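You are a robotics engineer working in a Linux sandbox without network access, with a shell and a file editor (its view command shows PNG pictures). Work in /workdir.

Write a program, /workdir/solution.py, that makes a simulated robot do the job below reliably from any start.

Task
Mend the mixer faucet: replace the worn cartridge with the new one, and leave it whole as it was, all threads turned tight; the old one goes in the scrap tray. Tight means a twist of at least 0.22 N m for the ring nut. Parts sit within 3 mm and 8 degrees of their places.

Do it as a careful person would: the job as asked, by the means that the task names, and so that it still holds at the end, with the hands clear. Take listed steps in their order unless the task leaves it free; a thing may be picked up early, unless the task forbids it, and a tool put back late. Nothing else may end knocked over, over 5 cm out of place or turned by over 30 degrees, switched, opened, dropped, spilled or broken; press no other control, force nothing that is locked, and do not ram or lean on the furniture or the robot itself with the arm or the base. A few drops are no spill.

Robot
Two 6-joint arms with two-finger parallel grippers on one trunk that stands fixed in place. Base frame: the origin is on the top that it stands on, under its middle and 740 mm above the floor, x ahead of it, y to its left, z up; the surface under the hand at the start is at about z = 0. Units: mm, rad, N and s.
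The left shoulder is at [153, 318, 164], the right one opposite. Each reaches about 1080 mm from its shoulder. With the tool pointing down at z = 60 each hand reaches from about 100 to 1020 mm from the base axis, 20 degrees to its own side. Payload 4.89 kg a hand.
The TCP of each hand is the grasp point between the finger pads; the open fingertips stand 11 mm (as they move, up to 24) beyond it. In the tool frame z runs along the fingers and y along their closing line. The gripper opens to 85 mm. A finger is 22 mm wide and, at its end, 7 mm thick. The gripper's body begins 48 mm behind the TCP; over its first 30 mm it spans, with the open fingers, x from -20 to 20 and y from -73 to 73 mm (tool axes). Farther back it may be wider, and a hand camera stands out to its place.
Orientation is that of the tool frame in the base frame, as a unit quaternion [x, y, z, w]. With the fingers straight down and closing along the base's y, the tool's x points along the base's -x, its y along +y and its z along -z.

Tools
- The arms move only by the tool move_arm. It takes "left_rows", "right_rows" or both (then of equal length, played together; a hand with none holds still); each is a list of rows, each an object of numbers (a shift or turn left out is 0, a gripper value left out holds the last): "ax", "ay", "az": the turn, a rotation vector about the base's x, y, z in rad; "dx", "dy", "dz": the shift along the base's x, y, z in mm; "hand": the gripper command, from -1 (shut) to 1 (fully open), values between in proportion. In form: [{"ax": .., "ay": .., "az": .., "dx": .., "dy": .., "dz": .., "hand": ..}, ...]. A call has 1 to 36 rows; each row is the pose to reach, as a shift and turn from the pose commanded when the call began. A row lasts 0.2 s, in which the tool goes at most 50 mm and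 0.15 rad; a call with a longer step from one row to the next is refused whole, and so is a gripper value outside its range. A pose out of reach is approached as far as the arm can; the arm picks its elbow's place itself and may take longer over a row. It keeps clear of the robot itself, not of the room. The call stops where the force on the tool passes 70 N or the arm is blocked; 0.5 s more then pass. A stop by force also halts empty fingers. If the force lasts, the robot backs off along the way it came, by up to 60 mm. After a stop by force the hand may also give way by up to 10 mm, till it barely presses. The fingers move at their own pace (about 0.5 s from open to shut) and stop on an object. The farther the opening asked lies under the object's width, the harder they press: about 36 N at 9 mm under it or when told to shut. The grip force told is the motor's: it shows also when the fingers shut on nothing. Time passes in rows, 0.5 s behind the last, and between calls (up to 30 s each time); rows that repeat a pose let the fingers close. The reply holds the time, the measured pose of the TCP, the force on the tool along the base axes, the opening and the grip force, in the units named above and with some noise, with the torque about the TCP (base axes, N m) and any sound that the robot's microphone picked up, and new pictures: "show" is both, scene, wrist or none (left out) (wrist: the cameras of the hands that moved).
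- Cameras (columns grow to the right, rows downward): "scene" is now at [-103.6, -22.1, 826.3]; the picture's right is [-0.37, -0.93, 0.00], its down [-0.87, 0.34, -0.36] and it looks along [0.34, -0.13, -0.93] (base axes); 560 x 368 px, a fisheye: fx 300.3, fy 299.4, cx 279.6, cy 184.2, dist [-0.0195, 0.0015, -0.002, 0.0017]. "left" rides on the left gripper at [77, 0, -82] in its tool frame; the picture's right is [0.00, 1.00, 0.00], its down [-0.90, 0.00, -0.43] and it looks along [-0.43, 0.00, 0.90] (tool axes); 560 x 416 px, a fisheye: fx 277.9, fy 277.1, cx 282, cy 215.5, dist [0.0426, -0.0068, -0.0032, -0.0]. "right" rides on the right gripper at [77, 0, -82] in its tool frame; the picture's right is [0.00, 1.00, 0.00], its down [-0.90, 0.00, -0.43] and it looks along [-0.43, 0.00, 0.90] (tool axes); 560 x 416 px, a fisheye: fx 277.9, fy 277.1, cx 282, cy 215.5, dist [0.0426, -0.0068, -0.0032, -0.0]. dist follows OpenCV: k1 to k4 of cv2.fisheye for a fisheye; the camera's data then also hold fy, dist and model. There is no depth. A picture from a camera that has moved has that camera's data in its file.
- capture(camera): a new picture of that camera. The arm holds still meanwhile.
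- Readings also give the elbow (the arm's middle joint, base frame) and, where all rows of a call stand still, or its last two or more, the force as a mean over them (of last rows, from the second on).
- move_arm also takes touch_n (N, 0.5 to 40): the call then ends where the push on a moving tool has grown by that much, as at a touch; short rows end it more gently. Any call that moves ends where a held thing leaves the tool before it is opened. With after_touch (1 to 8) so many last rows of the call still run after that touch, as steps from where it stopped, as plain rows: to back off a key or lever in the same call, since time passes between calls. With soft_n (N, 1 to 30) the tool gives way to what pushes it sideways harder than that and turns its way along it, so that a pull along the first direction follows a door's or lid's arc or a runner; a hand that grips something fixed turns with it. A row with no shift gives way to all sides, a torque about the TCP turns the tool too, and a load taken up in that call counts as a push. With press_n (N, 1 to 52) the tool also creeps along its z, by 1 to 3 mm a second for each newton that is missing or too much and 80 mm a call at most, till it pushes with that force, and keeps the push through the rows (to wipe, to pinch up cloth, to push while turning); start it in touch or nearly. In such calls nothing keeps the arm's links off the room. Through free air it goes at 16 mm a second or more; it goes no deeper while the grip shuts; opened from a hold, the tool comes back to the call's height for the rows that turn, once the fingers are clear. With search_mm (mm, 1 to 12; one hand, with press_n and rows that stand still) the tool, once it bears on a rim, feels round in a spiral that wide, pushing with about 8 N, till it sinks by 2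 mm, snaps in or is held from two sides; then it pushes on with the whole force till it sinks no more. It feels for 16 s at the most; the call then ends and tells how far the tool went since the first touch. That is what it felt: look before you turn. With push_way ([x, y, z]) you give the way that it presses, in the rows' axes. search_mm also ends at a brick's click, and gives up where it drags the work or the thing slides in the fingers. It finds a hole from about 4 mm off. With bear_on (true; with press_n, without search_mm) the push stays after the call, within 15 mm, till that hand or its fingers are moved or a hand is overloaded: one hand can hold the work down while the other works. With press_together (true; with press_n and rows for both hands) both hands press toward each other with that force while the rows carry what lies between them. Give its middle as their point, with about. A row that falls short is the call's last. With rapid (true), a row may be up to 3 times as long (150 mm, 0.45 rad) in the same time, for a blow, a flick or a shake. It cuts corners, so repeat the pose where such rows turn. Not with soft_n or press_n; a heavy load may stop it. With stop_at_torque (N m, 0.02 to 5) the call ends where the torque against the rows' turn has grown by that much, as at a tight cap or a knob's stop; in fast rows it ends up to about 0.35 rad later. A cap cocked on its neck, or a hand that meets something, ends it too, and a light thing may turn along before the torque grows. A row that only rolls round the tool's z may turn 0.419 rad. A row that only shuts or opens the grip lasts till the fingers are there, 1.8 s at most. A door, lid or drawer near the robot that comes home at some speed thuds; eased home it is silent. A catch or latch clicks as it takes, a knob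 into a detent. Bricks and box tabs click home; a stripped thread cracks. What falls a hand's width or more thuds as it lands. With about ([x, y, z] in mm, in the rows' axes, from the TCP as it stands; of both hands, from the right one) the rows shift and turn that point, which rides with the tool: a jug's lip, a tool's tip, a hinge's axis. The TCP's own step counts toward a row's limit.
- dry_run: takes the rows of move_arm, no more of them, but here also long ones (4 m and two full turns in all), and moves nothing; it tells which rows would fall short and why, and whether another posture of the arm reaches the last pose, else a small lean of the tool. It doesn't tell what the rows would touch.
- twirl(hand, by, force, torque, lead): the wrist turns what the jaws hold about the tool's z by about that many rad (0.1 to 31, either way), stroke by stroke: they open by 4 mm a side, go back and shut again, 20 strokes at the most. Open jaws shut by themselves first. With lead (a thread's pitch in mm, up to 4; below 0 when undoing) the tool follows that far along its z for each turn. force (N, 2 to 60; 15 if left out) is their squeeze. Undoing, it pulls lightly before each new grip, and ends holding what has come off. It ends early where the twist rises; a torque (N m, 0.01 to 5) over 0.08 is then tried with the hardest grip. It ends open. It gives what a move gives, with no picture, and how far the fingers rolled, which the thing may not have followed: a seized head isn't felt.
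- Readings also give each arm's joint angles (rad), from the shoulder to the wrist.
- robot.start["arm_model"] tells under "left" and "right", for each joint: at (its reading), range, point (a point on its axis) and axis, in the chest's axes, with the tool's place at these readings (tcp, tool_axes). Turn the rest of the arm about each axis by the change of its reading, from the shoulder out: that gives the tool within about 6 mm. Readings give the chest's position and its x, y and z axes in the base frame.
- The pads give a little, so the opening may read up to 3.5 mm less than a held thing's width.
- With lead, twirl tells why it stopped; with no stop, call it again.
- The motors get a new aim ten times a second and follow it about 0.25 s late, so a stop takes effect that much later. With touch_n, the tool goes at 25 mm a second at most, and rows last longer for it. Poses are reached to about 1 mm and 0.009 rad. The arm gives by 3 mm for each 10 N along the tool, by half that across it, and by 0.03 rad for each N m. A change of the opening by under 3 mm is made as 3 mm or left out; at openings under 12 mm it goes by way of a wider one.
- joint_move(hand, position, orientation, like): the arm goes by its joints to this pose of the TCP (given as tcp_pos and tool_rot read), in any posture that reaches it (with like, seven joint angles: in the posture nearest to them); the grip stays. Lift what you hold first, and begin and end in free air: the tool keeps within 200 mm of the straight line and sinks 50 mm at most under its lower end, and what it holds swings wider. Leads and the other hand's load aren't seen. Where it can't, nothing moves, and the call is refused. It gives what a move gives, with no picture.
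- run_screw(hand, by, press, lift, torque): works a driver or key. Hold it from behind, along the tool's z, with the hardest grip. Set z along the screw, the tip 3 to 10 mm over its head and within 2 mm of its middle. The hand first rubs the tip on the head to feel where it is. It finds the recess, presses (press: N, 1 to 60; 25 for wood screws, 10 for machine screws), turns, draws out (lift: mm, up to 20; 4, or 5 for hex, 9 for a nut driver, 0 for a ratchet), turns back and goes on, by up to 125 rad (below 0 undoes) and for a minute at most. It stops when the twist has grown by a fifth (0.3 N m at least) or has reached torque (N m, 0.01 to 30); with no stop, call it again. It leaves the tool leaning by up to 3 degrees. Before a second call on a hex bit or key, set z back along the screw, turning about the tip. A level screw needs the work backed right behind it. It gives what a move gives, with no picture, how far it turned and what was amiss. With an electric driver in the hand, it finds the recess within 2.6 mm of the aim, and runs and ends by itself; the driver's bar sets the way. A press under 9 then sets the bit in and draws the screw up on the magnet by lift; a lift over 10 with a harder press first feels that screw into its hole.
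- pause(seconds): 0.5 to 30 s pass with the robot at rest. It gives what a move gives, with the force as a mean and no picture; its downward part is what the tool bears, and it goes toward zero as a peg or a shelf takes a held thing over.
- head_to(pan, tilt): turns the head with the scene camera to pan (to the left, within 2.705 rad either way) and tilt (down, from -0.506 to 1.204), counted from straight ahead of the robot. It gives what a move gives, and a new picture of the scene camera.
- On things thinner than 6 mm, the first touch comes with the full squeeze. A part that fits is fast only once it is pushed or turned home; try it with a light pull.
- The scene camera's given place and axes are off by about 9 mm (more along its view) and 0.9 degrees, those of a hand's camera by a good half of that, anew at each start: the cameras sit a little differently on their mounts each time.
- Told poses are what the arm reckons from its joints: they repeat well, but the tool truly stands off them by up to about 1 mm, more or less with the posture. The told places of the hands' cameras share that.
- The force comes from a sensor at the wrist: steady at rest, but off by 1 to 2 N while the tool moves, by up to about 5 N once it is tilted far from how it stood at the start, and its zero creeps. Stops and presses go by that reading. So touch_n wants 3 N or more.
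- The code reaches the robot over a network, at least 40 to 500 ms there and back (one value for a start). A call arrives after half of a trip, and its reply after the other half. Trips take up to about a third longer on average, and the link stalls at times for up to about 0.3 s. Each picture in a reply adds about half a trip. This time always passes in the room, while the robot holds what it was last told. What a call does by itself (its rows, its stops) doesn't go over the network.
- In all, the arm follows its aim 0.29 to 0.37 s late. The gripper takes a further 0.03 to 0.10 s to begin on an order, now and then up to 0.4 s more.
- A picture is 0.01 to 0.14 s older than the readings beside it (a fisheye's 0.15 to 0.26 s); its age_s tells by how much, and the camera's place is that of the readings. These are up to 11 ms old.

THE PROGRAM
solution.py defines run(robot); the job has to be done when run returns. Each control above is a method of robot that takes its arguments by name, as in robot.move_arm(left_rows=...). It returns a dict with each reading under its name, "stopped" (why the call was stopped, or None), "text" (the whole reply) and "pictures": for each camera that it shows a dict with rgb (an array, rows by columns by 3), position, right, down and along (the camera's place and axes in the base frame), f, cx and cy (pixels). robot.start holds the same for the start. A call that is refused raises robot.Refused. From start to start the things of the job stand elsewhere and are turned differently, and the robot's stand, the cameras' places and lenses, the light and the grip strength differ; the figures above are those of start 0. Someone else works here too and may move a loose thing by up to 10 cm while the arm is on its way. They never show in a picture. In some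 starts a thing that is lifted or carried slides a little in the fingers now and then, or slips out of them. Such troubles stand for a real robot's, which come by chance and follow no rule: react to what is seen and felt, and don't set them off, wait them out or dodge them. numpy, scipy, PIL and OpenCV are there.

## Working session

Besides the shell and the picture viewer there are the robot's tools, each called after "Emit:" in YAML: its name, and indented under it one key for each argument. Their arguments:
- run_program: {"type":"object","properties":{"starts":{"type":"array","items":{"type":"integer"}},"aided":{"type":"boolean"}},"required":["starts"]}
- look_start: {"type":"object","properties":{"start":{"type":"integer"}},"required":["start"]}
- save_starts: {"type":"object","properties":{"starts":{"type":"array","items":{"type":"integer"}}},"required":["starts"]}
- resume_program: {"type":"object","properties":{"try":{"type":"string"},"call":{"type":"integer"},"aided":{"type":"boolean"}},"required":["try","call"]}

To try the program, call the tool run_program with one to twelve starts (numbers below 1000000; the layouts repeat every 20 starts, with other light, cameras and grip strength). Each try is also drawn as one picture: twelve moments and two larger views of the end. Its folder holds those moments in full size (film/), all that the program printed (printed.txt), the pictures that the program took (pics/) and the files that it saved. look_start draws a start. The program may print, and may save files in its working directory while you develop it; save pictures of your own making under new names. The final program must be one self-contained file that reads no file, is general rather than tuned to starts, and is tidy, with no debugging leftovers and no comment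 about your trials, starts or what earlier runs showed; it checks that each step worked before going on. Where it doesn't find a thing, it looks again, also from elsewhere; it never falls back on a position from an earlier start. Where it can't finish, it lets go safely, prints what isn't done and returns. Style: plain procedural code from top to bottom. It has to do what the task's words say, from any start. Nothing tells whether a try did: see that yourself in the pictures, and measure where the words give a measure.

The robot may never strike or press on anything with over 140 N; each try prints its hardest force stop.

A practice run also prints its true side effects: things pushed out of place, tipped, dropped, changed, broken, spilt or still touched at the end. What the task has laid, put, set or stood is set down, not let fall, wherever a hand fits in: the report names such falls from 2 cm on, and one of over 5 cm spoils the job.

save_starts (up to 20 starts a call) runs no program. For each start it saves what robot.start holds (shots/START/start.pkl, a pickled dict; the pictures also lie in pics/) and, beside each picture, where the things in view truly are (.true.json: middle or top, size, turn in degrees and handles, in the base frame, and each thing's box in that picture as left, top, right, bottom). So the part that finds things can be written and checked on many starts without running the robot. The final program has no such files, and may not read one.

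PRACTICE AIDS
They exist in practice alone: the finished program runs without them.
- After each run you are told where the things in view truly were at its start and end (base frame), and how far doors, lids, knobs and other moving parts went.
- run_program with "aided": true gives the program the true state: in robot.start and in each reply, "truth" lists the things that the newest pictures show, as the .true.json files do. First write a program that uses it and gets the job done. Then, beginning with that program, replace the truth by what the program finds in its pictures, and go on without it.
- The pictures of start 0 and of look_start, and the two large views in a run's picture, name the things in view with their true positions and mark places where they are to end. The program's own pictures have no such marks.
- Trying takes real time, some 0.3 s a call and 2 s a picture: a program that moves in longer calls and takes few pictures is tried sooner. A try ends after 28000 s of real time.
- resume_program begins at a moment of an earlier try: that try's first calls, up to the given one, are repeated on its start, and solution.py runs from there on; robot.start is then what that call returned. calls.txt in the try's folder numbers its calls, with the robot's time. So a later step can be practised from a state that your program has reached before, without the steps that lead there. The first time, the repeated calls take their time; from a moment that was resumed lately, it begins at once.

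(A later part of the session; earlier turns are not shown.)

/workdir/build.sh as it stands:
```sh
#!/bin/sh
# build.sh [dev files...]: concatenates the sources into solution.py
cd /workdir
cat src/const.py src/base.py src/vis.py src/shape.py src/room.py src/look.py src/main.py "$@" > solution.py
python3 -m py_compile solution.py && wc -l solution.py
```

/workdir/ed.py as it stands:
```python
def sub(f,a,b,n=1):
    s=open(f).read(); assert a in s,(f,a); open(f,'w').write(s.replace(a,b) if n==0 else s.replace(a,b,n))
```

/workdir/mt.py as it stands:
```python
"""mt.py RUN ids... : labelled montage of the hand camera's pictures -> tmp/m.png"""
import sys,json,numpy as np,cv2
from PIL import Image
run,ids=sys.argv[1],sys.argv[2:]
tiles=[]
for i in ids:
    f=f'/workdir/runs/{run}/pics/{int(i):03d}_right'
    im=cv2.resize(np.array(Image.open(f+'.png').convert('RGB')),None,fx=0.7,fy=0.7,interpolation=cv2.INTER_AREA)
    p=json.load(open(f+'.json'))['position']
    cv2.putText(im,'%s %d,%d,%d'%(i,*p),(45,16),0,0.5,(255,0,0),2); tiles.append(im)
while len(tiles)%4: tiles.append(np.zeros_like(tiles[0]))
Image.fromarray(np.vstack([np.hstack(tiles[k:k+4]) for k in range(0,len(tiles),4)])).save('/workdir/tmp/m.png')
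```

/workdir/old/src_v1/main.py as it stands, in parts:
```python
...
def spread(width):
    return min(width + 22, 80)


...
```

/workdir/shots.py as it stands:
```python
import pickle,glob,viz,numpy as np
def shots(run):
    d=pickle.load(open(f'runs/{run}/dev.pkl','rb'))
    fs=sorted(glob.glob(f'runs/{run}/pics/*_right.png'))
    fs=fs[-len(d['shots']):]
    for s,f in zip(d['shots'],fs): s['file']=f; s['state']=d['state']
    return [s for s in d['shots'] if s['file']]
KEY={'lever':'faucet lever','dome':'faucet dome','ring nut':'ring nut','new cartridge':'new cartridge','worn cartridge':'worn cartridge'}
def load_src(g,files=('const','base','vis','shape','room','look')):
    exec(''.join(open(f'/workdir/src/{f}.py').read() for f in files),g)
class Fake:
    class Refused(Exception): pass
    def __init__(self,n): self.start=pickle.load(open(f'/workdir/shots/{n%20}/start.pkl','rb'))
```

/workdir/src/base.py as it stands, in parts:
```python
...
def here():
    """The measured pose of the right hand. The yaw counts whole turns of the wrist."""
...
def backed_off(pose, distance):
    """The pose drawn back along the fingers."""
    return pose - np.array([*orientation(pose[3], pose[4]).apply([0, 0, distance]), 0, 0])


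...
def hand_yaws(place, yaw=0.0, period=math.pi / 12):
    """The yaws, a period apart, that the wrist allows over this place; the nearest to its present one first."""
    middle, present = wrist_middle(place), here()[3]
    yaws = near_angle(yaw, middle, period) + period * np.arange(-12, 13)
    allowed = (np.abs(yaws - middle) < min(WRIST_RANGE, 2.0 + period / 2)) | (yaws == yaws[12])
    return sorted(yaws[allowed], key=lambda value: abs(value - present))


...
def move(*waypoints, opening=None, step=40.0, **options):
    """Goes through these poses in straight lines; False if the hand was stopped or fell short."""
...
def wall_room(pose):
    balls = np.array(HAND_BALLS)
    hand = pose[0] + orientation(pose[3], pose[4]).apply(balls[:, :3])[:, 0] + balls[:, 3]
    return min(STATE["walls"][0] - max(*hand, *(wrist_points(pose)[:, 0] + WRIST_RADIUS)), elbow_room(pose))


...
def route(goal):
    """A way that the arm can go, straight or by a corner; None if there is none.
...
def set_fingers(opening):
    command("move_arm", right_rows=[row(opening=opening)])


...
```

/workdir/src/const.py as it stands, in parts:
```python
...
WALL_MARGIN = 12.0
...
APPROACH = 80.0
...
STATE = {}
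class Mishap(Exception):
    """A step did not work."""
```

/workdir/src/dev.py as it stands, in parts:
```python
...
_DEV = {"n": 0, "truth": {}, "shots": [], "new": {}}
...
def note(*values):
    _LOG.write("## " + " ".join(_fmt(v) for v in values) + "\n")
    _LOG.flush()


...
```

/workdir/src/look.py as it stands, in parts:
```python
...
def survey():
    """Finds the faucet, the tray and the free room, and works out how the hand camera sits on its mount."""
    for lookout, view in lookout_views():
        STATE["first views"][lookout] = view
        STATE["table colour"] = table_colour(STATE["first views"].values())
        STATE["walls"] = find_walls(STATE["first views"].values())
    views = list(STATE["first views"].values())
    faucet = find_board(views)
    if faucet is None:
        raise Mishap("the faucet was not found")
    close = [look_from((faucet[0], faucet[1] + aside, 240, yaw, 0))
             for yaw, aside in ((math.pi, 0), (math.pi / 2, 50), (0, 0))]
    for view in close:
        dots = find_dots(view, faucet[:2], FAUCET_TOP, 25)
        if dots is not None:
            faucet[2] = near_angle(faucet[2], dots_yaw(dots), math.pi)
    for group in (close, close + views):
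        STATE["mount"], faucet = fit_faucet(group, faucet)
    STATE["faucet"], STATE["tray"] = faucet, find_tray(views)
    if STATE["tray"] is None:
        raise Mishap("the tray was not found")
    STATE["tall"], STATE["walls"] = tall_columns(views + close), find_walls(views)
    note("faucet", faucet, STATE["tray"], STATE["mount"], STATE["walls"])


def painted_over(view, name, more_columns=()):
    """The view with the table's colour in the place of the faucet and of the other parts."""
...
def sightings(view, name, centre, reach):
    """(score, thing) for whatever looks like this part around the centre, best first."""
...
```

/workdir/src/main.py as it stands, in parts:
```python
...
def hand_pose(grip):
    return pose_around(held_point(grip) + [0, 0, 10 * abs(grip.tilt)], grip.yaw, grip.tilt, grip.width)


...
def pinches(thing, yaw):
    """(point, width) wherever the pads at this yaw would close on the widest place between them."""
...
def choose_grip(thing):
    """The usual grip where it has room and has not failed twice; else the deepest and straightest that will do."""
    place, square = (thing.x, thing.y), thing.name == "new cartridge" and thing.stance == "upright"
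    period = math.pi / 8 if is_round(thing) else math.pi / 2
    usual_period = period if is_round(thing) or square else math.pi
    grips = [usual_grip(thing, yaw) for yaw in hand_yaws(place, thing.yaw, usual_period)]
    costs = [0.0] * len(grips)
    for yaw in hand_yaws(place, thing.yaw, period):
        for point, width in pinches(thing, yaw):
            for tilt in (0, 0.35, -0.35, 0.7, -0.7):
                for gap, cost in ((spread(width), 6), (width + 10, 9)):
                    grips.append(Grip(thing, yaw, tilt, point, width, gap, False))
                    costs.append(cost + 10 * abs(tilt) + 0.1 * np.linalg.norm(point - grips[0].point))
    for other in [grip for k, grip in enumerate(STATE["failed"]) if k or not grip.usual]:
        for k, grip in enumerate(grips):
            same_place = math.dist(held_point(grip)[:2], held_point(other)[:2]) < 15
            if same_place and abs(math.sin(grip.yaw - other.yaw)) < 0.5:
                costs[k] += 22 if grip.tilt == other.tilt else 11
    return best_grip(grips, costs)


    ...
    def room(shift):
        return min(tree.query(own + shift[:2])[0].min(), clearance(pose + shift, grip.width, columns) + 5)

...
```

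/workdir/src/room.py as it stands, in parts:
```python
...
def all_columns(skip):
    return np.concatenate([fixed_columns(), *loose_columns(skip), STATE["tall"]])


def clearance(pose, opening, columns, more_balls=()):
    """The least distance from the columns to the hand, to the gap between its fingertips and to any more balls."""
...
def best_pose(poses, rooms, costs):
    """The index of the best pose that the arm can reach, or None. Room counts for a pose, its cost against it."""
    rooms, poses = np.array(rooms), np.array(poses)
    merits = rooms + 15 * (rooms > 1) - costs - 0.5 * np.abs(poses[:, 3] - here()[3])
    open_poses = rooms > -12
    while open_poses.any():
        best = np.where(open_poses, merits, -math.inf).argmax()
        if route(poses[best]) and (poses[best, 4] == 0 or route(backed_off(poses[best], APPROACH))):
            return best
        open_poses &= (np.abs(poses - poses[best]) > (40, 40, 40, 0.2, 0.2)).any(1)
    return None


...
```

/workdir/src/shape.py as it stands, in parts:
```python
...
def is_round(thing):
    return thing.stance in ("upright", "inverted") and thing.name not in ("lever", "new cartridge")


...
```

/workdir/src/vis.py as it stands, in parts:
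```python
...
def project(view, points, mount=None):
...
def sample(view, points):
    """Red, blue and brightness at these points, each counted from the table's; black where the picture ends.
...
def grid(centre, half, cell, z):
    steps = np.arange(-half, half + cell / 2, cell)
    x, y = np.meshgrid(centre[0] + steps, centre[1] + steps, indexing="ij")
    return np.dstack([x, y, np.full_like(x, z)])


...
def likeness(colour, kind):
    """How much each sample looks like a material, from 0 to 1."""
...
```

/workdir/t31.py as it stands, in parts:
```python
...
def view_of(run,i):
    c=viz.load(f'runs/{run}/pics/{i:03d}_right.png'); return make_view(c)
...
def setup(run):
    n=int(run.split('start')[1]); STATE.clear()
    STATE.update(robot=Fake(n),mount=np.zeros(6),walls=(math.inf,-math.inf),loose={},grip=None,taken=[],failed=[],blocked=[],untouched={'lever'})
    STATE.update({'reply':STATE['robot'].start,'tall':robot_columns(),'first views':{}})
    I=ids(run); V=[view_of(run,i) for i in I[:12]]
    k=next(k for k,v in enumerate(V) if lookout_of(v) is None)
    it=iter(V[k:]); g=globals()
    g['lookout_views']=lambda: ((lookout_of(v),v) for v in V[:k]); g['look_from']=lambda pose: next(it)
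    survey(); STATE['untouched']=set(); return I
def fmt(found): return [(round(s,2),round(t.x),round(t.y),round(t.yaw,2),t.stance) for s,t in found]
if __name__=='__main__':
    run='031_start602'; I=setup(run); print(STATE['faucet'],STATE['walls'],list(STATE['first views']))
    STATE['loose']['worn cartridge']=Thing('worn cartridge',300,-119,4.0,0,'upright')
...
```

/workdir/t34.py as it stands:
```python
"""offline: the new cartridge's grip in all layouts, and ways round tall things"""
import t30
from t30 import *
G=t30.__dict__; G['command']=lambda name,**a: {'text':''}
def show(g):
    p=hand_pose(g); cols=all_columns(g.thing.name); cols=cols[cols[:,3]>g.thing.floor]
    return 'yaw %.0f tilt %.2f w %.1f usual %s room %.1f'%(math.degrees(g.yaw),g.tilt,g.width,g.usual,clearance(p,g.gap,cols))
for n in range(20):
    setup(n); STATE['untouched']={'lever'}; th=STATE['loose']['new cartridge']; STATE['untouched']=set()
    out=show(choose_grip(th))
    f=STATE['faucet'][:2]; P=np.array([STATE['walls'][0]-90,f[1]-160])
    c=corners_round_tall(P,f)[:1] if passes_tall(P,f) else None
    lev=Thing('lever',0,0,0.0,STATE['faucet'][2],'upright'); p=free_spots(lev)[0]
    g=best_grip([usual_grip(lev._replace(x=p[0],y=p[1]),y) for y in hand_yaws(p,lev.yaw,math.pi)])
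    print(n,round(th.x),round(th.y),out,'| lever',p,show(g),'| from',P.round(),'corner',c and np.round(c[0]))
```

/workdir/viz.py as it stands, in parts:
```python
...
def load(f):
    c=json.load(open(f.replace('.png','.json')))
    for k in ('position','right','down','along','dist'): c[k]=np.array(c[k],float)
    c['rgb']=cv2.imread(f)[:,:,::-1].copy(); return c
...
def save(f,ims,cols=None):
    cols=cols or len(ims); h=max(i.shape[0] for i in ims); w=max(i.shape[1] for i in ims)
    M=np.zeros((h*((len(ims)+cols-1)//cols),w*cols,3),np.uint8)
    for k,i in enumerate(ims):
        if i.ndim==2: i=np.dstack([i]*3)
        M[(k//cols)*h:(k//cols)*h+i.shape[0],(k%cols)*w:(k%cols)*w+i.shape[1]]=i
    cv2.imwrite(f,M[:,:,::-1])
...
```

Emit:
run_program:
  starts: [802,804,805,809,810,811,813,814,818,819]

```text
start 802: the program ran to its end; ended at 614 s after 348 calls; force stops 0; side effects: none; picture: runs/034_start802/film.png
truly, at the start (base frame, mm): new cartridge middle [84.0, -15.0, 36.0], turned 176.0 degrees; faucet lever middle [232.0, 80.0, 156.0], turned -90.0 degrees; faucet dome middle [270.0, 80.0, 124.0], turned -90.0 degrees; scrap top [300.0, -120.0, 4.0], turned -90.0 degrees; leaflet middle [487.0, 216.0, 133.0], turned -70.0 degrees; scrap tray middle [300.0, -120.0, 11.0], turned -90.0 degrees
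truly, at the end (base frame, mm): new cartridge middle [270.0, 80.0, 126.0], turned 90.0 degrees; faucet lever middle [232.0, 80.0, 156.0], turned -90.0 degrees; faucet dome middle [270.0, 80.0, 124.0], turned -91.0 degrees; worn cartridge middle [301.0, -122.0, 40.0], turned -113.0 degrees; scrap top [300.0, -120.0, 4.0], turned -90.0 degrees; scrap tray middle [300.0, -120.0, 11.0], turned -90.0 degrees
Trying again: the fingers missed the dome
The faucet is mended.

start 804: the program ran to its end; ended at 538 s after 328 calls; force stops 0; side effects: none; picture: runs/034_start804/film.png
truly, at the start (base frame, mm): new cartridge middle [194.0, 24.0, 36.0], turned -19.0 degrees; faucet lever middle [332.0, 130.0, 156.0], turned -90.0 degrees; faucet dome middle [370.0, 130.0, 124.0], turned -90.0 degrees; scrap top [400.0, -70.0, 4.0], turned -90.0 degrees; leaflet middle [677.0, 332.0, 133.0], turned -93.0 degrees; scrap tray middle [400.0, -70.0, 11.0], turned -90.0 degrees
truly, at the end (base frame, mm): new cartridge middle [370.0, 130.0, 126.0], turned -90.0 degrees; faucet lever middle [332.0, 130.0, 156.0], turned -90.0 degrees; faucet dome middle [370.0, 130.0, 124.0], turned -90.0 degrees; worn cartridge middle [402.0, -71.0, 40.0], turned -90.0 degrees; scrap top [400.0, -70.0, 4.0], turned -90.0 degrees; scrap tray middle [400.0, -70.0, 11.0], turned -90.0 degrees
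Trying again: the fingers missed the dome
The faucet is mended.

start 805: the program ran to its end; ended at 497 s after 306 calls; force stops 0; side effects: none; picture: runs/034_start805/film.png
truly, at the start (base frame, mm): new cartridge middle [300.0, -124.0, 36.0], turned 176.0 degrees; faucet lever middle [332.0, 30.0, 156.0], turned -90.0 degrees; faucet dome middle [370.0, 30.0, 124.0], turned -90.0 degrees; scrap top [400.0, -170.0, 4.0], turned -90.0 degrees; leaflet middle [604.0, 165.0, 133.0], turned -79.0 degrees; scrap tray middle [400.0, -170.0, 11.0], turned -90.0 degrees
truly, at the end (base frame, mm): new cartridge middle [370.0, 30.0, 126.0], turned 91.0 degrees; faucet lever middle [332.0, 30.0, 156.0], turned -90.0 degrees; faucet dome middle [370.0, 30.0, 124.0], turned -89.0 degrees; worn cartridge middle [398.0, -170.0, 40.0], turned -135.0 degrees; scrap top [400.0, -170.0, 4.0], turned -90.0 degrees; scrap tray middle [400.0, -170.0, 11.0], turned -90.0 degrees
The faucet is mended.

start 809: the program ran to its end; ended at 631 s after 312 calls; force stops 0; side effects: none; picture: runs/034_start809/film.png
truly, at the start (base frame, mm): new cartridge middle [261.0, -1.0, 36.0], turned 153.0 degrees; faucet lever middle [332.0, 80.0, 156.0], turned -90.0 degrees; faucet dome middle [370.0, 80.0, 124.0], turned -90.0 degrees; scrap top [331.0, -161.0, 4.0], turned 64.0 degrees; leaflet middle [602.0, 162.0, 133.0], turned -89.0 degrees; scrap tray middle [331.0, -161.0, 11.0], turned 64.0 degrees
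truly, at the end (base frame, mm): new cartridge middle [370.0, 80.0, 126.0], turned 89.0 degrees; faucet lever middle [332.0, 80.0, 157.0], turned -91.0 degrees; faucet dome middle [370.0, 80.0, 124.0], turned -90.0 degrees; worn cartridge middle [333.0, -160.0, 40.0], turned -135.0 degrees; scrap top [331.0, -161.0, 4.0], turned 64.0 degrees; scrap tray middle [331.0, -161.0, 11.0], turned 64.0 degrees
The faucet is mended.

start 810: the program ran to its end; ended at 787 s after 428 calls; force stops 0; side effects: none; picture: runs/034_start810/film.png
truly, at the start (base frame, mm): new cartridge middle [254.0, -77.0, 36.0], turned 133.0 degrees; faucet lever middle [282.0, 180.0, 156.0], turned -90.0 degrees; faucet dome middle [320.0, 180.0, 124.0], turned -90.0 degrees; scrap top [228.0, 28.0, 4.0], turned -179.0 degrees; leaflet middle [543.0, 437.0, 133.0], turned -71.0 degrees
truly, at the end (base frame, mm): new cartridge middle [320.0, 180.0, 126.0], turned 90.0 degrees; faucet lever middle [282.0, 180.0, 156.0], turned -90.0 degrees; faucet dome middle [320.0, 180.0, 124.0], turned -42.0 degrees; worn cartridge middle [229.0, 28.0, 40.0], turned -113.0 degrees; scrap top [228.0, 28.0, 4.0], turned -179.0 degrees; scrap tray middle [228.0, 28.0, 11.0], turned -179.0 degrees
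Trying again: the hand was stopped on its way, or lost what it held
Trying again: the ring nut slipped out of the fingers
Trying again: the fingers missed the dome
Trying again: the fingers missed the dome
Trying again: the hand has no room at the dome
The faucet is mended.

start 811: the program ran to its end; ended at 570 s after 335 calls; force stops 0; side effects: none; picture: runs/034_start811/film.png
truly, at the start (base frame, mm): new cartridge middle [212.0, -105.0, 36.0], turned -63.0 degrees; faucet lever middle [332.0, 30.0, 156.0], turned -90.0 degrees; faucet dome middle [370.0, 30.0, 124.0], turned -90.0 degrees; scrap top [400.0, -170.0, 4.0], turned -90.0 degrees; leaflet middle [638.0, 85.0, 133.0], turned -96.0 degrees; scrap tray middle [400.0, -170.0, 11.0], turned -90.0 degrees
truly, at the end (base frame, mm): new cartridge middle [370.0, 30.0, 126.0], turned -90.0 degrees; faucet lever middle [332.0, 29.0, 157.0], turned -90.0 degrees; faucet dome middle [370.0, 30.0, 124.0], turned -90.0 degrees; worn cartridge middle [400.0, -171.0, 40.0], turned -135.0 degrees; scrap top [400.0, -170.0, 4.0], turned -90.0 degrees; scrap tray middle [400.0, -170.0, 11.0], turned -90.0 degrees; leaflet middle [638.0, 85.0, 133.0], turned -96.0 degrees
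The faucet is mended.

start 813: the program ran to its end; ended at 530 s after 328 calls; force stops 0; side effects: none; picture: runs/034_start813/film.png
truly, at the start (base frame, mm): new cartridge middle [101.0, 96.0, 36.0], turned -119.0 degrees; faucet lever middle [182.0, 30.0, 156.0], turned -90.0 degrees; faucet dome middle [220.0, 30.0, 124.0], turned -90.0 degrees; scrap top [250.0, -170.0, 4.0], turned -90.0 degrees; leaflet middle [422.0, 206.0, 133.0], turned -94.0 degrees
truly, at the end (base frame, mm): new cartridge middle [220.0, 30.0, 126.0], turned -90.0 degrees; faucet lever middle [182.0, 31.0, 156.0], turned -91.0 degrees; faucet dome middle [220.0, 30.0, 124.0], turned -90.0 degrees; worn cartridge middle [250.0, -172.0, 40.0], turned -135.0 degrees; scrap top [250.0, -170.0, 4.0], turned -90.0 degrees; scrap tray middle [250.0, -170.0, 11.0], turned -90.0 degrees
The faucet is mended.

start 814: the program ran to its end; ended at 558 s after 316 calls; force stops 0; side effects: none; picture: runs/034_start814/film.png
truly, at the start (base frame, mm): new cartridge middle [119.0, 11.0, 36.0], turned -53.0 degrees; faucet lever middle [282.0, 180.0, 156.0], turned -90.0 degrees; faucet dome middle [320.0, 180.0, 124.0], turned -90.0 degrees; scrap top [314.0, -26.0, 4.0], turned 13.0 degrees; leaflet middle [597.0, 272.0, 133.0], turned -102.0 degrees; scrap tray middle [314.0, -26.0, 11.0], turned 13.0 degrees
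truly, at the end (base frame, mm): new cartridge middle [320.0, 180.0, 126.0], turned -90.0 degrees; faucet lever middle [282.0, 180.0, 156.0], turned -90.0 degrees; faucet dome middle [320.0, 180.0, 124.0], turned -91.0 degrees; worn cartridge middle [316.0, -23.0, 40.0], turned -113.0 degrees; scrap top [314.0, -26.0, 4.0], turned 13.0 degrees; scrap tray middle [314.0, -26.0, 11.0], turned 13.0 degrees
The faucet is mended.

start 818: the program ran to its end; ended at 554 s after 348 calls; force stops 0; side effects: none; picture: runs/034_start818/film.png
truly, at the start (base frame, mm): new cartridge middle [154.0, -267.0, 36.0], turned -119.0 degrees; faucet lever middle [282.0, -20.0, 156.0], turned -90.0 degrees; faucet dome middle [320.0, -20.0, 124.0], turned -90.0 degrees; scrap top [350.0, -220.0, 4.0], turned -90.0 degrees; leaflet middle [570.0, 81.0, 133.0], turned -75.0 degrees; scrap tray middle [350.0, -220.0, 11.0], turned -90.0 degrees
truly, at the end (base frame, mm): new cartridge middle [320.0, -20.0, 126.0], turned -90.0 degrees; faucet lever middle [282.0, -20.0, 157.0], turned -90.0 degrees; faucet dome middle [320.0, -20.0, 124.0], turned -89.0 degrees; worn cartridge middle [350.0, -217.0, 40.0], turned -129.0 degrees; scrap top [350.0, -220.0, 4.0], turned -90.0 degrees; scrap tray middle [350.0, -220.0, 11.0], turned -90.0 degrees; leaflet middle [570.0, 81.0, 133.0], turned -75.0 degrees
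The faucet is mended.

start 819: the program ran to its end; ended at 631 s after 326 calls; force stops 0; side effects: none; picture: runs/034_start819/film.png
truly, at the start (base frame, mm): new cartridge middle [64.0, -89.0, 36.0], turned -57.0 degrees; faucet lever middle [232.0, 80.0, 156.0], turned -90.0 degrees; faucet dome middle [270.0, 80.0, 124.0], turned -90.0 degrees; scrap top [300.0, -120.0, 4.0], turned -90.0 degrees; leaflet middle [534.0, 354.0, 133.0], turned -82.0 degrees; scrap tray middle [300.0, -120.0, 11.0], turned -90.0 degrees
truly, at the end (base frame, mm): faucet lever middle [232.0, 80.0, 157.0], turned -90.0 degrees; faucet dome middle [270.0, 80.0, 124.0], turned -90.0 degrees; worn cartridge middle [300.0, -122.0, 40.0], turned -112.0 degrees; scrap top [300.0, -120.0, 4.0], turned -90.0 degrees; scrap tray middle [300.0, -120.0, 11.0], turned -90.0 degrees
Trying again: the hand was stopped on its way, or lost what it held
The faucet is mended.
```

```bash
cd /workdir && md5sum solution.py old/solution_v7.py; ls runs | tail -3; python3 - 034_start810 <<'E'
import sys,glob,json
r=sys.argv[1]
C=[l.split() for l in open(f'/workdir/runs/{r}/calls.txt') if 'capture' in l]
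F=sorted(glob.glob(f'/workdir/runs/{r}/pics/*_right.json'))[1:]
print(r,' '.join('%s/%ss(%d,%d,%d)'%(f[-14:-11],c[1].split('.')[0],*json.load(open(f))['position']) for f,c in list(zip(F,C))[12:]))
E
```

```text
905bea1d67358c9864578931e06d1944  solution.py
905bea1d67358c9864578931e06d1944  old/solution_v7.py
034_start814
034_start818
034_start819
034_start810 081/101s(392,9,280) 105/136s(153,29,410) 110/140s(363,-199,501) 114/144s(183,-169,500) 119/148s(162,130,500) 124/156s(557,150,501) 128/161s(320,19,281) 133/167s(418,73,281) 137/174s(523,-100,501) 142/178s(630,-1,281) 223/322s(613,36,281) 234/341s(305,8,410) 245/355s(282,-26,280) 249/359s(308,-129,281) 283/420s(484,90,280) 351/560s(629,-7,281) 364/581s(630,-9,281) 381/613s(631,-16,280) 386/617s(622,5,281) 407/656s(482,90,281) 411/659s(490,91,281) 443/727s(394,11,280) 472/780s(150,28,410) 476/783s(149,33,280)
```

View /workdir/runs/034_start810/film.png

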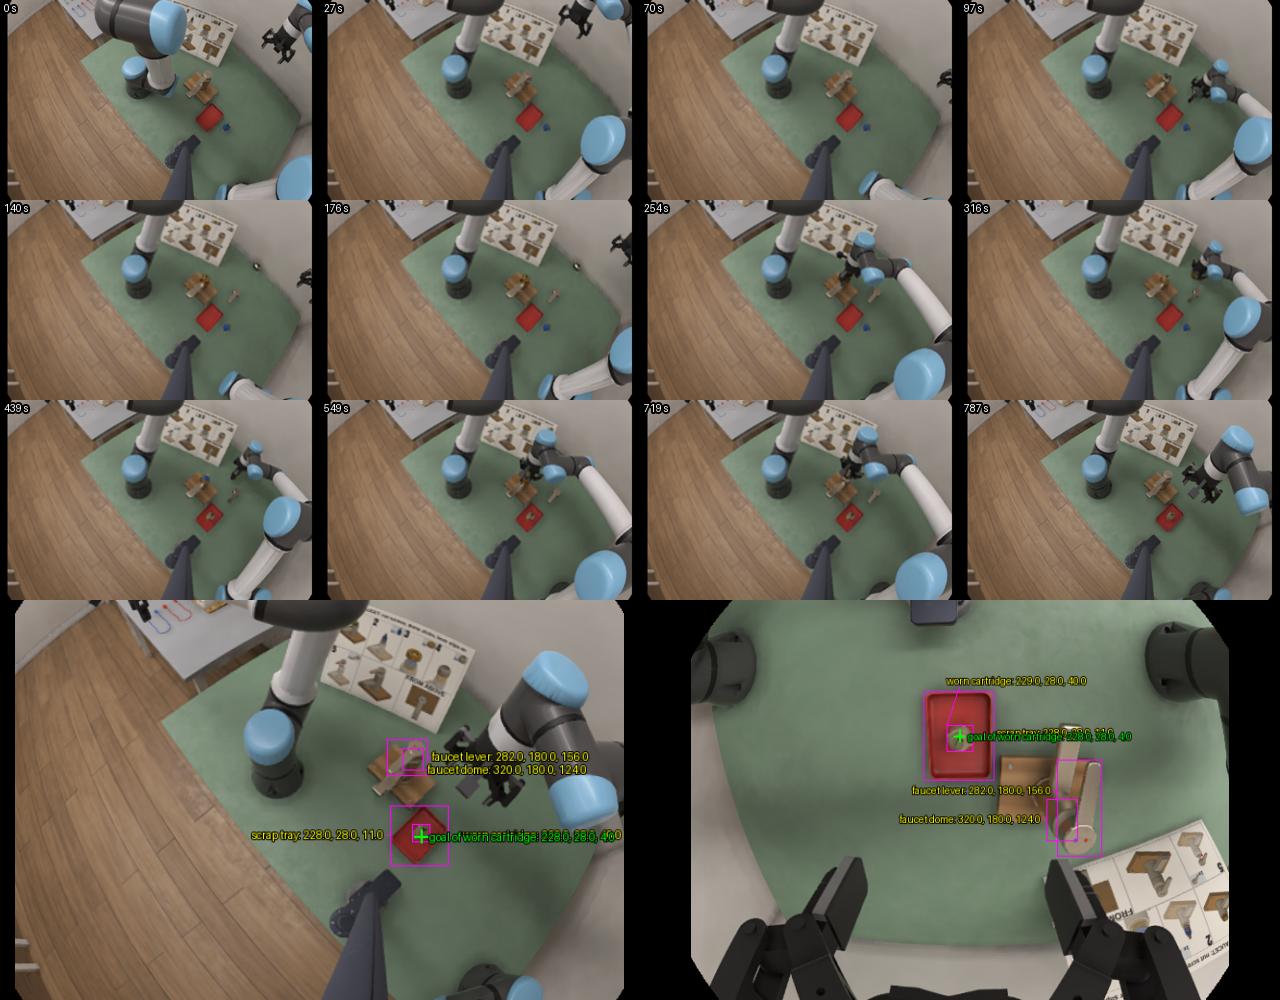

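```bash
cd /workdir && python3 mt.py 034_start810 142 351 364 381 386 407 411 443 && cat > t38.py <<'E'
from t31 import *
import t31
G=t31.__dict__
run='034_start810'; I=setup(run); G['command']=lambda name,**a: {'text':''}
print(STATE['faucet'],STATE['walls'])
def show(g):
    p=hand_pose(g); cols=all_columns(g.thing.name); cols=cols[cols[:,3]>g.thing.floor]
    return 'pose %s yaw %.0f tilt %.2f pt %s w %.1f gap %.1f usual %s room %.1f wall %.1f'%(p[:3].round(),math.degrees(g.yaw),g.tilt,np.round(g.point),g.width,g.gap,g.usual,clearance(p,g.gap,cols),wall_room(p))
place=np.array([750,45.])
for i in (142,351,364,381,386,407,411):
    v=view_of(run,i)
    if i==407: place=np.array([560,90.])
    tall=STATE["tall"][np.linalg.norm(STATE["tall"][:,:2]-place,axis=1)>40]
    f=sightings(painted_over(v,'dome',[tall]),'dome',place,100); print(i,fmt(f[:2])); place=np.array([f[0][1].x,f[0][1].y])
    if i in(351,364,386):
        try: g=choose_grip(f[0][1]); STATE['failed'].append(g); print('   ',show(g))
        except Mishap as e: print('   ',e)
E
python3 t38.py; awk '$2>555 && $2<660' runs/034_start810/calls.txt | awk '{printf "%s:%s:%s ",$1,$2,substr($4,1,4)}'
```

```text
[ 3.20698471e+02  1.80430750e+02 -6.13360856e-04] (np.float64(780.0), np.float64(-590.0))
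142 [(0.67, 752, 16, np.float64(-0.02), 'on its cone')]
351 [(0.65, 766, 18, np.float64(0.0), 'upright')]
    pose [759.  18.  29.] yaw 0 tilt -0.70 pt [ 0.  0. 14.] w 53.9 gap 75.9 usual False room 14.9 wall 39.7
364 [(0.66, 765, 12, np.float64(-0.49), 'on its cone')]
    the hand has no room at the dome
381 [(0.71, 765, 10, np.float64(-0.44), 'on its cone'), (0.31, 786, -112, np.float64(0.0), 'upright')]
386 [(0.67, 767, 5, np.float64(-0.63), 'on its cone')]
    the hand has no room at the dome
407 [(0.85, 567, 90, np.float64(0.0), 'upright'), (0.8, 468, 16, np.float64(-1.83), 'on its cone')]
411 [(0.81, 566, 91, np.float64(0.0), 'upright'), (0.79, 468, 16, np.float64(-1.91), 'on its cone')]
303:555.2:move 304:555.5:dry_ 305:555.9:dry_ 306:560.3:move 307:560.6:capt 308:561.4:dry_ 309:561.7:dry_ 310:562.0:dry_ 311:565.2:move 312:572.2:move 313:573.8:move 314:575.6:move 315:577.6:move 316:578.0:dry_ 317:578.3:dry_ 318:581.3:move 319:581.6:capt 320:582.6:dry_ 321:582.9:dry_ 322:583.2:dry_ 323:586.4:move 324:593.5:move 325:595.5:move 326:596.9:move 327:598.5:move 328:599.9:move 329:602.2:move 330:604.0:move 331:606.0:move 332:606.3:dry_ 333:606.6:dry_ 334:612.8:move 335:613.0:capt 336:614.9:move 337:615.2:dry_ 338:615.5:dry_ 339:617.5:move 340:617.8:capt 341:618.8:dry_ 342:619.1:dry_ 343:619.4:dry_ 344:622.0:move 345:629.0:move 346:631.4:move 347:633.0:move 348:634.2:move 349:640.0:move 350:640.8:dry_ 351:641.2:dry_ 352:641.4:dry_ 353:645.4:move 354:649.1:move 355:650.5:move 356:652.8:move 357:653.1:dry_ 358:653.4:dry_ 359:656.0:move 360:656.3:capt 361:657.0:dry_ 362:657.3:dry_ 363:659.5:move 364:659.7:capt 
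```

View /workdir/tmp/m.png

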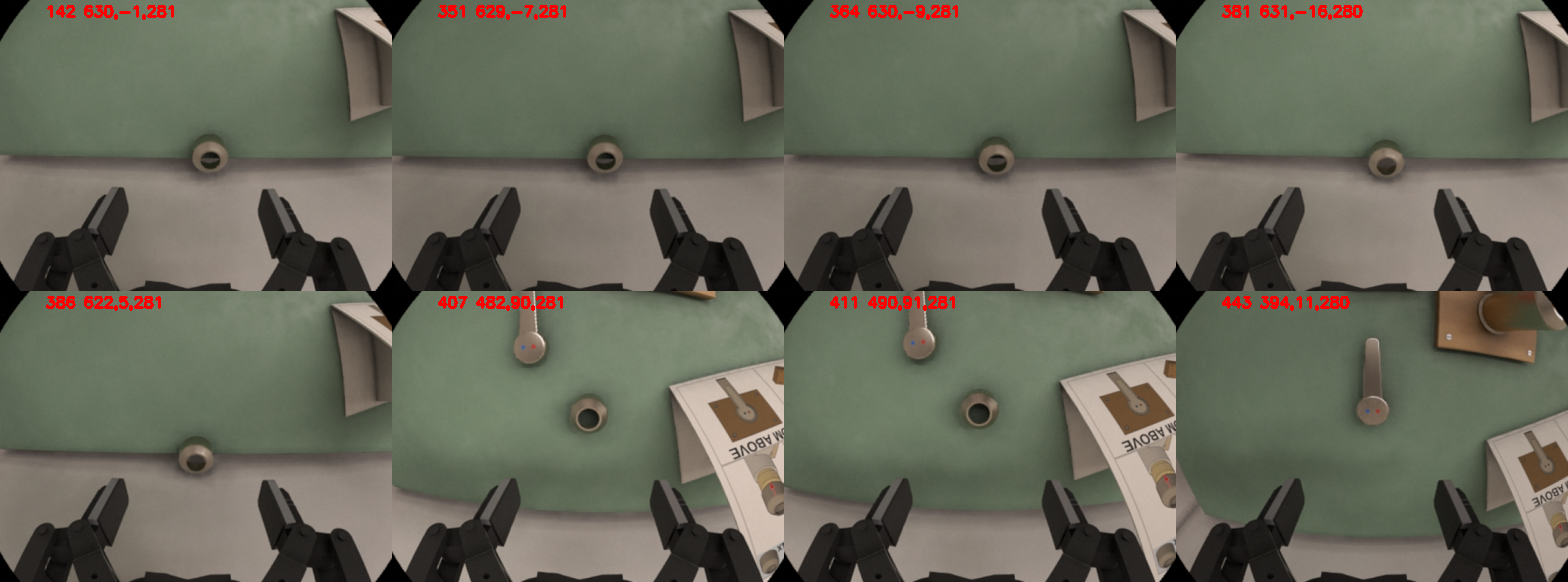

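```bash
cd /workdir && cp -r src old/src_v7 && cat > t39.py <<'E'
"""offline: recognition by the wall, with and without masking the bare wall"""
from t31 import *
import t31,shots as SH
G=t31.__dict__
def without_wall(view, place, T=0.07):
    y, z = np.meshgrid(place[1] + np.arange(-170, 170, 0.7), np.arange(-30, 90, 0.7))
    points = np.dstack([np.full_like(y, STATE["walls"][0]), y, z])
    colour = cv2.GaussianBlur(sample(view, points), (0, 0), 1.5)
    bare = np.abs(colour - np.median(colour, axis=1, keepdims=True)) @ (1, 1, 0.5) < T
    mask = np.zeros(view["colour"].shape[:2], bool)
    column, line = np.clip(np.round(project(view, points[bare])), 0, np.subtract(mask.shape[::-1], 1)).astype(int).T
    mask[line, column] = True
    return {**view, "colour": np.where(mask[..., None], STATE["table colour"], view["colour"])}
tiles=[]
def test(v,name,place,tag):
    place=np.array(place,float); tall=STATE["tall"][np.linalg.norm(STATE["tall"][:,:2]-place,axis=1)>40]
    out=[]
    for T in (0,0.05,0.07,0.1):
        w=painted_over(without_wall(v,place,T) if T else v,name,[tall]); f=sightings(w,name,place,100)
        out.append('%.2f %d %d %s'%(f[0][0],f[0][1].x,f[0][1].y,f[0][1].stance) if f else None)
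        if T in(0,0.07): tiles.append(np.uint8(255*likeness(sample(w,grid(place,80,1,20)),'chrome'))[::-1,::-1])
    print(tag,out)
ORIG={k:G[k] for k in('lookout_views','look_from')}
run='034_start810'; setup(run)
for i,p in ((142,(750,16)),(351,(760,16)),(364,(760,14)),(381,(765,10)),(386,(765,5))): test(view_of(run,i),'dome',p,i)
run='031_start602'; setup(run)
for i in (99,358): test(view_of(run,i),'lever',(707,-109),i)
from PIL import Image
Image.fromarray(np.vstack([np.hstack(tiles[0::2]),np.hstack(tiles[1::2])])).save('tmp/m.png')
E
python3 t39.py
```

```text
142 ['0.67 753 16 on its cone', '0.69 752 17 on its cone', '0.68 752 17 on its cone', '0.68 765 17 upright']
351 ['0.65 766 17 upright', '0.67 766 18 upright', '0.68 766 18 upright', '0.69 766 18 upright']
364 ['0.72 760 14 on its cone', '0.74 760 14 on its cone', '0.74 759 14 on its cone', '0.71 759 14 on its cone']
381 ['0.67 767 4 on its cone', '0.71 766 6 on its cone', '0.72 766 6 on its cone', '0.72 765 5 on its cone']
386 ['0.70 766 3 on its cone', '0.71 766 4 on its cone', '0.71 766 4 on its cone', '0.72 766 3 on its cone']
99 ['0.80 706 -107 upright', '0.88 706 -107 upright', '0.89 706 -107 upright', '0.88 706 -107 upright']
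358 ['0.80 706 -107 upright', '0.86 706 -107 upright', '0.88 706 -107 upright', '0.89 706 -107 upright']
```

View /workdir/tmp/m.png

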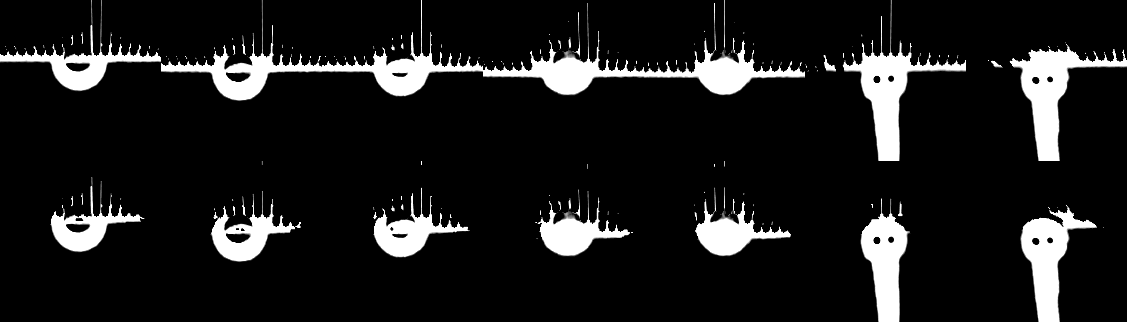

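```bash
cd /workdir && python3 t34.py | cut -d'|' -f1 > tmp/before.txt; python3 - <<'E'
from ed import sub
sub('src/main.py','''    for yaw in hand_yaws(place, thing.yaw, period):
        for point, width in pinches(thing, yaw):
            for tilt in (0, 0.35, -0.35, 0.7, -0.7):
                for gap, cost in ((spread(width), 6), (width + 10, 9)):
''','''    yaws = [(yaw, 0) for yaw in hand_yaws(place, thing.yaw, period)]
    if not is_round(thing):
        yaws += [(yaw, 14) for yaw in hand_yaws(place, thing.yaw, math.pi / 8)]
    for yaw, askew in yaws:
        for point, width in pinches(thing, yaw):
            for tilt in (0, 0.35, -0.35, 0.7, -0.7):
                for gap, cost in ((spread(width), askew + 6), (width + 10, askew + 9)):
''')
E
python3 t34.py | cut -d'|' -f1 > tmp/after.txt; diff tmp/before.txt tmp/after.txt && echo same; sed -i 's/if i in(351,364,386):/if i in(142,351,364,381,386):\n        STATE["failed"]=[]/' t38.py; time python3 t38.py | head -12; python3 t32.py | grep -A1 lever | head -8
```

```text
same
[ 3.20698471e+02  1.80430750e+02 -6.13360856e-04] (np.float64(780.0), np.float64(-590.0))
142 [(0.67, 752, 16, np.float64(-0.02), 'on its cone')]
    pose [748.  17.  27.] yaw -1 tilt -0.35 pt [ 0.  0. 14.] w 53.9 gap 75.9 usual False room 26.6 wall 23.8
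351 [(0.65, 766, 18, np.float64(0.0), 'upright')]
    pose [759.  18.  29.] yaw 0 tilt -0.70 pt [ 0.  0. 14.] w 53.9 gap 75.9 usual False room 14.9 wall 39.7
364 [(0.66, 765, 12, np.float64(-0.49), 'on its cone')]
    pose [754.  18.  29.] yaw -28 tilt -0.70 pt [-6. -0. 14.] w 53.9 gap 75.9 usual False room 2.0 wall 17.0
381 [(0.71, 765, 10, np.float64(-0.44), 'on its cone'), (0.31, 786, -112, np.float64(0.0), 'upright')]
    pose [754.  15.  29.] yaw -25 tilt -0.70 pt [-6.  0. 14.] w 53.9 gap 75.9 usual False room 4.3 wall 20.7
386 [(0.67, 767, 5, np.float64(-0.63), 'on its cone')]
    pose [758.  -1.  27.] yaw 9 tilt -0.35 pt [-1. -7. 14.] w 57.2 gap 79.2 usual False room 11.1 wall 12.4
407 [(0.85, 567, 90, np.float64(0.0), 'upright'), (0.8, 468, 16, np.float64(-1.83), 'on its cone')]
0.7567940083258394 Thing(name='lever', x=np.float64(710.5), y=np.float64(15.5), floor=0.0, yaw=np.float64(1.4540765716752369), stance='inverted') (np.float64(730.0), np.float64(-690.0))
lever 710 16 1.45 inverted | look [611.51 -83.49 330.     0.79   0.  ]
      the hand has no room at the lever 0.5s
lever 710 -200 1.45 inverted | look [ 640.5 -200.   200.     0.     0. ]
      pose [ 707. -200.   36.] yaw -7 tilt -0.35 pt [ 0.  0. 21.] w 46.0 gap 68.0 usual False room 14.4 wall 15.6 0.4s
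lever 710 -200 1.45 upright | look [ 640.5 -200.   200.     0.     0. ]
      the hand has no room at the lever 0.6s
lever 705 -200 1.75 inverted | look [ 635. -200.  200.    0.    0.]
real	0m7.789s
user	0m7.866s
sys	0m0.088s
```

```bash
cd /workdir && python3 - <<'E'
from ed import sub
sub('src/room.py','''        if route(poses[best]) and (poses[best, 4] == 0 or route(backed_off(poses[best], APPROACH))):
            return best
        open_poses &= (np.abs(poses - poses[best]) > (40, 40, 40, 0.2, 0.2)).any(1)
''','''        pose, open_poses[best] = poses[best], False
        if wall_room(pose) > WALL_MARGIN:
            if route(pose) and (pose[4] == 0 or route(backed_off(pose, APPROACH))):
                return best
            open_poses &= (np.abs(poses - pose) > (40, 40, 40, 0.2, 0.2)).any(1)
''')
E
cat > src/x_wall.py <<'E'


# ---------------------------------------------------------------- practice only: let go of parts by the wall to rehearse the recoveries
_travel, _DROPPED = travel, set()


def travel(goal, opening=None):
    import sys
    grip, caller = STATE["grip"], sys._getframe(1).f_code.co_name
    if "rng" not in _DEV:
        _DEV["rng"] = np.random.default_rng(int(np.asarray(STATE["robot"].start["pictures"]["scene"]["rgb"], np.int64).sum()))
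    rng = _DEV["rng"]
    if grip and caller == "lower_on" and grip.thing.name not in _DROPPED and rng.random() < 0.75:
        _DROPPED.add(grip.thing.name)
        pose = np.array([STATE["walls"][0] - rng.uniform(22, 40), STATE["faucet"][1] - rng.uniform(260, 380),
                         rng.uniform(90, 130), rng.uniform(-0.2, 0.2), -rng.uniform(0.35, 0.7)])
        back = pose - (130, 0, 0, 0, 0)
        if route(back) and wall_room(pose) > 5:
            _travel(back)
            move(pose, step=15.0, touch_n=8)
            note("DROP", grip.thing.name, here())
            set_fingers(spread(grip.width))
            move(back + (0, 0, 60, 0, 0))
            set_fingers(grip.width - 10)
            raise Mishap("deliberate drop of the " + grip.thing.name)
    return _travel(goal, opening)
E
python3 t34.py | cut -d'|' -f1 > tmp/after.txt; diff tmp/before.txt tmp/after.txt && echo same; python3 final.py; ./build.sh src/dev.py src/x_wall.py
```

```text
same
unused top: []
1498 lines; longest 120
state keys: ['blocked', 'failed', 'faucet', 'first views', 'grip', 'loose', 'mount', 'reply', 'rested at', 'robot', 'table colour', 'taken', 'tall', 'tray', 'untouched', 'walls']
1595 solution.py
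```

Emit:
run_program:
  starts: [120,122,127,128,130,137]
  aided: true

```text
start 120: the program ran to its end; ended at 951 s after 555 calls; force stops 0; side effects: none; picture: runs/035_start120/film.png
truly, at the start (base frame, mm): new cartridge middle [98.0, 8.0, 36.0], turned -36.0 degrees; faucet lever middle [232.0, 180.0, 156.0], turned -90.0 degrees; faucet dome middle [270.0, 180.0, 124.0], turned -90.0 degrees; scrap top [300.0, -20.0, 4.0], turned -90.0 degrees; leaflet middle [556.0, 459.0, 133.0], turned -99.0 degrees; scrap tray middle [300.0, -20.0, 11.0], turned -90.0 degrees
truly, at the end (base frame, mm): new cartridge middle [270.0, 180.0, 126.0], turned -90.0 degrees; faucet lever middle [232.0, 180.0, 157.0], turned -90.0 degrees; faucet dome middle [270.0, 180.0, 124.0], turned 130.0 degrees; worn cartridge middle [300.0, -20.0, 40.0], turned -113.0 degrees; scrap top [300.0, -20.0, 4.0], turned -90.0 degrees; scrap tray middle [300.0, -20.0, 11.0], turned -90.0 degrees
Trying again: deliberate drop of the ring nut
Trying again: deliberate drop of the dome
The faucet is mended.

start 122: the program ran to its end; ended at 1569 s after 875 calls; force stops 0; side effects: mx nut on the floor; picture: runs/035_start122/film.png
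truly, at the start (base frame, mm): new cartridge middle [84.0, -15.0, 36.0], turned 176.0 degrees; faucet lever middle [232.0, 80.0, 156.0], turned -90.0 degrees; faucet dome middle [270.0, 80.0, 124.0], turned -90.0 degrees; scrap top [300.0, -120.0, 4.0], turned -90.0 degrees; leaflet middle [487.0, 216.0, 133.0], turned -70.0 degrees; scrap tray middle [300.0, -120.0, 11.0], turned -90.0 degrees
truly, at the end (base frame, mm): new cartridge middle [270.0, 80.0, 126.0], turned -90.0 degrees; faucet lever middle [481.0, -140.0, 13.0], turned -90.0 degrees; faucet dome middle [188.0, -70.0, 19.0], turned -90.0 degrees; worn cartridge middle [302.0, -119.0, 40.0], turned -112.0 degrees; scrap top [300.0, -120.0, 4.0], turned -90.0 degrees; leaflet middle [487.0, 216.0, 133.0], turned -70.0 degrees
Trying again: deliberate drop of the new cartridge
Trying again: the robot refused a move (row 1 steps farther than a row can; nothing moved)
Trying again: the fingers missed the new cartridge
Trying again: deliberate drop of the ring nut
Trying again: the ring nut was not found
Trying again: the ring nut was not found
Trying again: the ring nut was not found
Trying again: the ring nut was not found
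Trying again: the ring nut was not found
Trying again: the ring nut was not found
Trying again: the ring nut was not found
Trying again: the ring nut was not found
Trying again: the ring nut was not found
Trying again: the ring nut was not found
Stopped, as the ring nut was not found. Not done: fit the ring nut, fit the dome, fit the lever, check the tray.

start 127: the program ran to its end; ended at 946 s after 583 calls; force stops 0; side effects: none; picture: runs/035_start127/film.png
truly, at the start (base frame, mm): new cartridge middle [87.0, -36.0, 36.0], turned -24.0 degrees; faucet lever middle [232.0, 80.0, 156.0], turned -90.0 degrees; faucet dome middle [270.0, 80.0, 124.0], turned -90.0 degrees; scrap top [278.0, -90.0, 4.0], turned 45.0 degrees; leaflet middle [537.0, 353.0, 133.0], turned -97.0 degrees; scrap tray middle [278.0, -90.0, 11.0], turned 45.0 degrees
truly, at the end (base frame, mm): faucet lever middle [232.0, 80.0, 156.0], turned -90.0 degrees; faucet dome middle [270.0, 80.0, 124.0], turned -177.0 degrees; worn cartridge middle [280.0, -89.0, 40.0], turned -112.0 degrees; scrap top [278.0, -90.0, 4.0], turned 45.0 degrees; scrap tray middle [278.0, -90.0, 11.0], turned 45.0 degrees
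Trying again: deliberate drop of the new cartridge
Trying again: the fingers missed the ring nut
Trying again: deliberate drop of the ring nut
Trying again: deliberate drop of the dome
The faucet is mended.

start 128: the program ran to its end; ended at 763 s after 496 calls; force stops 11, the hardest at 165 N; side effects: none; picture: runs/035_start128/film.png
truly, at the start (base frame, mm): new cartridge middle [120.0, -95.0, 36.0], turned -176.0 degrees; faucet lever middle [232.0, 130.0, 156.0], turned -90.0 degrees; faucet dome middle [270.0, 130.0, 124.0], turned -90.0 degrees; scrap top [300.0, -70.0, 4.0], turned -90.0 degrees; leaflet middle [549.0, 424.0, 133.0], turned -99.0 degrees
truly, at the end (base frame, mm): new cartridge middle [724.0, -184.0, 36.0], turned 102.0 degrees; faucet lever middle [464.0, 90.0, 13.0], turned -90.0 degrees; ring nut middle [451.0, -140.0, 8.0], turned -46.0 degrees; faucet dome middle [451.0, -20.0, 19.0], turned -90.0 degrees; worn cartridge middle [301.0, -72.0, 40.0], turned -112.0 degrees; scrap top [300.0, -70.0, 4.0], turned -90.0 degrees
Trying again: deliberate drop of the new cartridge
Trying again: the hand was stopped on its way, or lost what it held
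Trying again: the hand was stopped on its way, or lost what it held
Trying again: the hand was stopped on its way, or lost what it held
Trying again: the hand was stopped on its way, or lost what it held
Trying again: the hand was stopped on its way, or lost what it held
Trying again: the hand was stopped on its way, or lost what it held
Trying again: the hand was stopped on its way, or lost what it held
Trying again: the hand was stopped on its way, or lost what it held
Trying again: the hand was stopped on its way, or lost what it held
Trying again: the hand was stopped on its way, or lost what it held
Stopped, as the hand was stopped on its way, or lost what it held. Not done: fit the new cartridge, fit the ring nut, fit the dome, fit the lever, check the tray.

start 130: the program ran to its end; ended at 302 s after 216 calls; force stops 1, the hardest at 85 N; side effects: none; picture: runs/035_start130/film.png
truly, at the start (base frame, mm): new cartridge middle [254.0, -77.0, 36.0], turned 133.0 degrees; faucet lever middle [282.0, 180.0, 156.0], turned -90.0 degrees; faucet dome middle [320.0, 180.0, 124.0], turned -90.0 degrees; scrap top [228.0, 28.0, 4.0], turned -179.0 degrees; leaflet middle [543.0, 437.0, 133.0], turned -71.0 degrees
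truly, at the end (base frame, mm): new cartridge middle [778.0, -183.0, 36.0], turned 88.0 degrees; faucet lever middle [434.0, 10.0, 13.0], turned -90.0 degrees; ring nut middle [461.0, 130.0, 8.0], turned -23.0 degrees; faucet dome middle [560.0, 90.0, 19.0], turned -90.0 degrees; worn cartridge middle [229.0, 28.0, 40.0], turned -112.0 degrees; scrap top [228.0, 28.0, 4.0], turned -179.0 degrees
Trying again: deliberate drop of the new cartridge
Trying again: the hand was stopped on its way, or lost what it held
Trying again: the arm does not reach there
Trying again: the arm does not reach there
Trying again: the arm does not reach there
Trying again: the arm does not reach there
Trying again: the arm does not reach there
Trying again: the arm does not reach there
Trying again: the arm does not reach there
Trying again: the arm does not reach there
Trying again: the arm does not reach there
Stopped, as the arm does not reach there. Not done: fit the new cartridge, fit the ring nut, fit the dome, fit the lever, check the tray.

start 137: the program ran to its end; ended at 1375 s after 718 calls; force stops 0; side effects: none; picture: runs/035_start137/film.png
truly, at the start (base frame, mm): new cartridge middle [54.0, 127.0, 36.0], turned -110.0 degrees; faucet lever middle [182.0, 180.0, 156.0], turned -90.0 degrees; faucet dome middle [220.0, 180.0, 124.0], turned -90.0 degrees; scrap top [177.0, -11.0, 4.0], turned -85.0 degrees; leaflet middle [461.0, 480.0, 133.0], turned -99.0 degrees
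truly, at the end (base frame, mm): faucet lever middle [182.0, 180.0, 156.0], turned -90.0 degrees; faucet dome middle [220.0, 180.0, 124.0], turned -167.0 degrees; worn cartridge middle [176.0, -11.0, 40.0], turned -119.0 degrees; scrap top [177.0, -11.0, 4.0], turned -85.0 degrees; scrap tray middle [177.0, -11.0, 11.0], turned -85.0 degrees
Trying again: deliberate drop of the new cartridge
Trying again: deliberate drop of the ring nut
Trying again: the ring nut caught on something or slipped out of the fingers
Trying again: the hand was stopped on its way, or lost what it held
Trying again: deliberate drop of the dome
Trying again: the hand was stopped on its way, or lost what it held
The faucet is mended.
```

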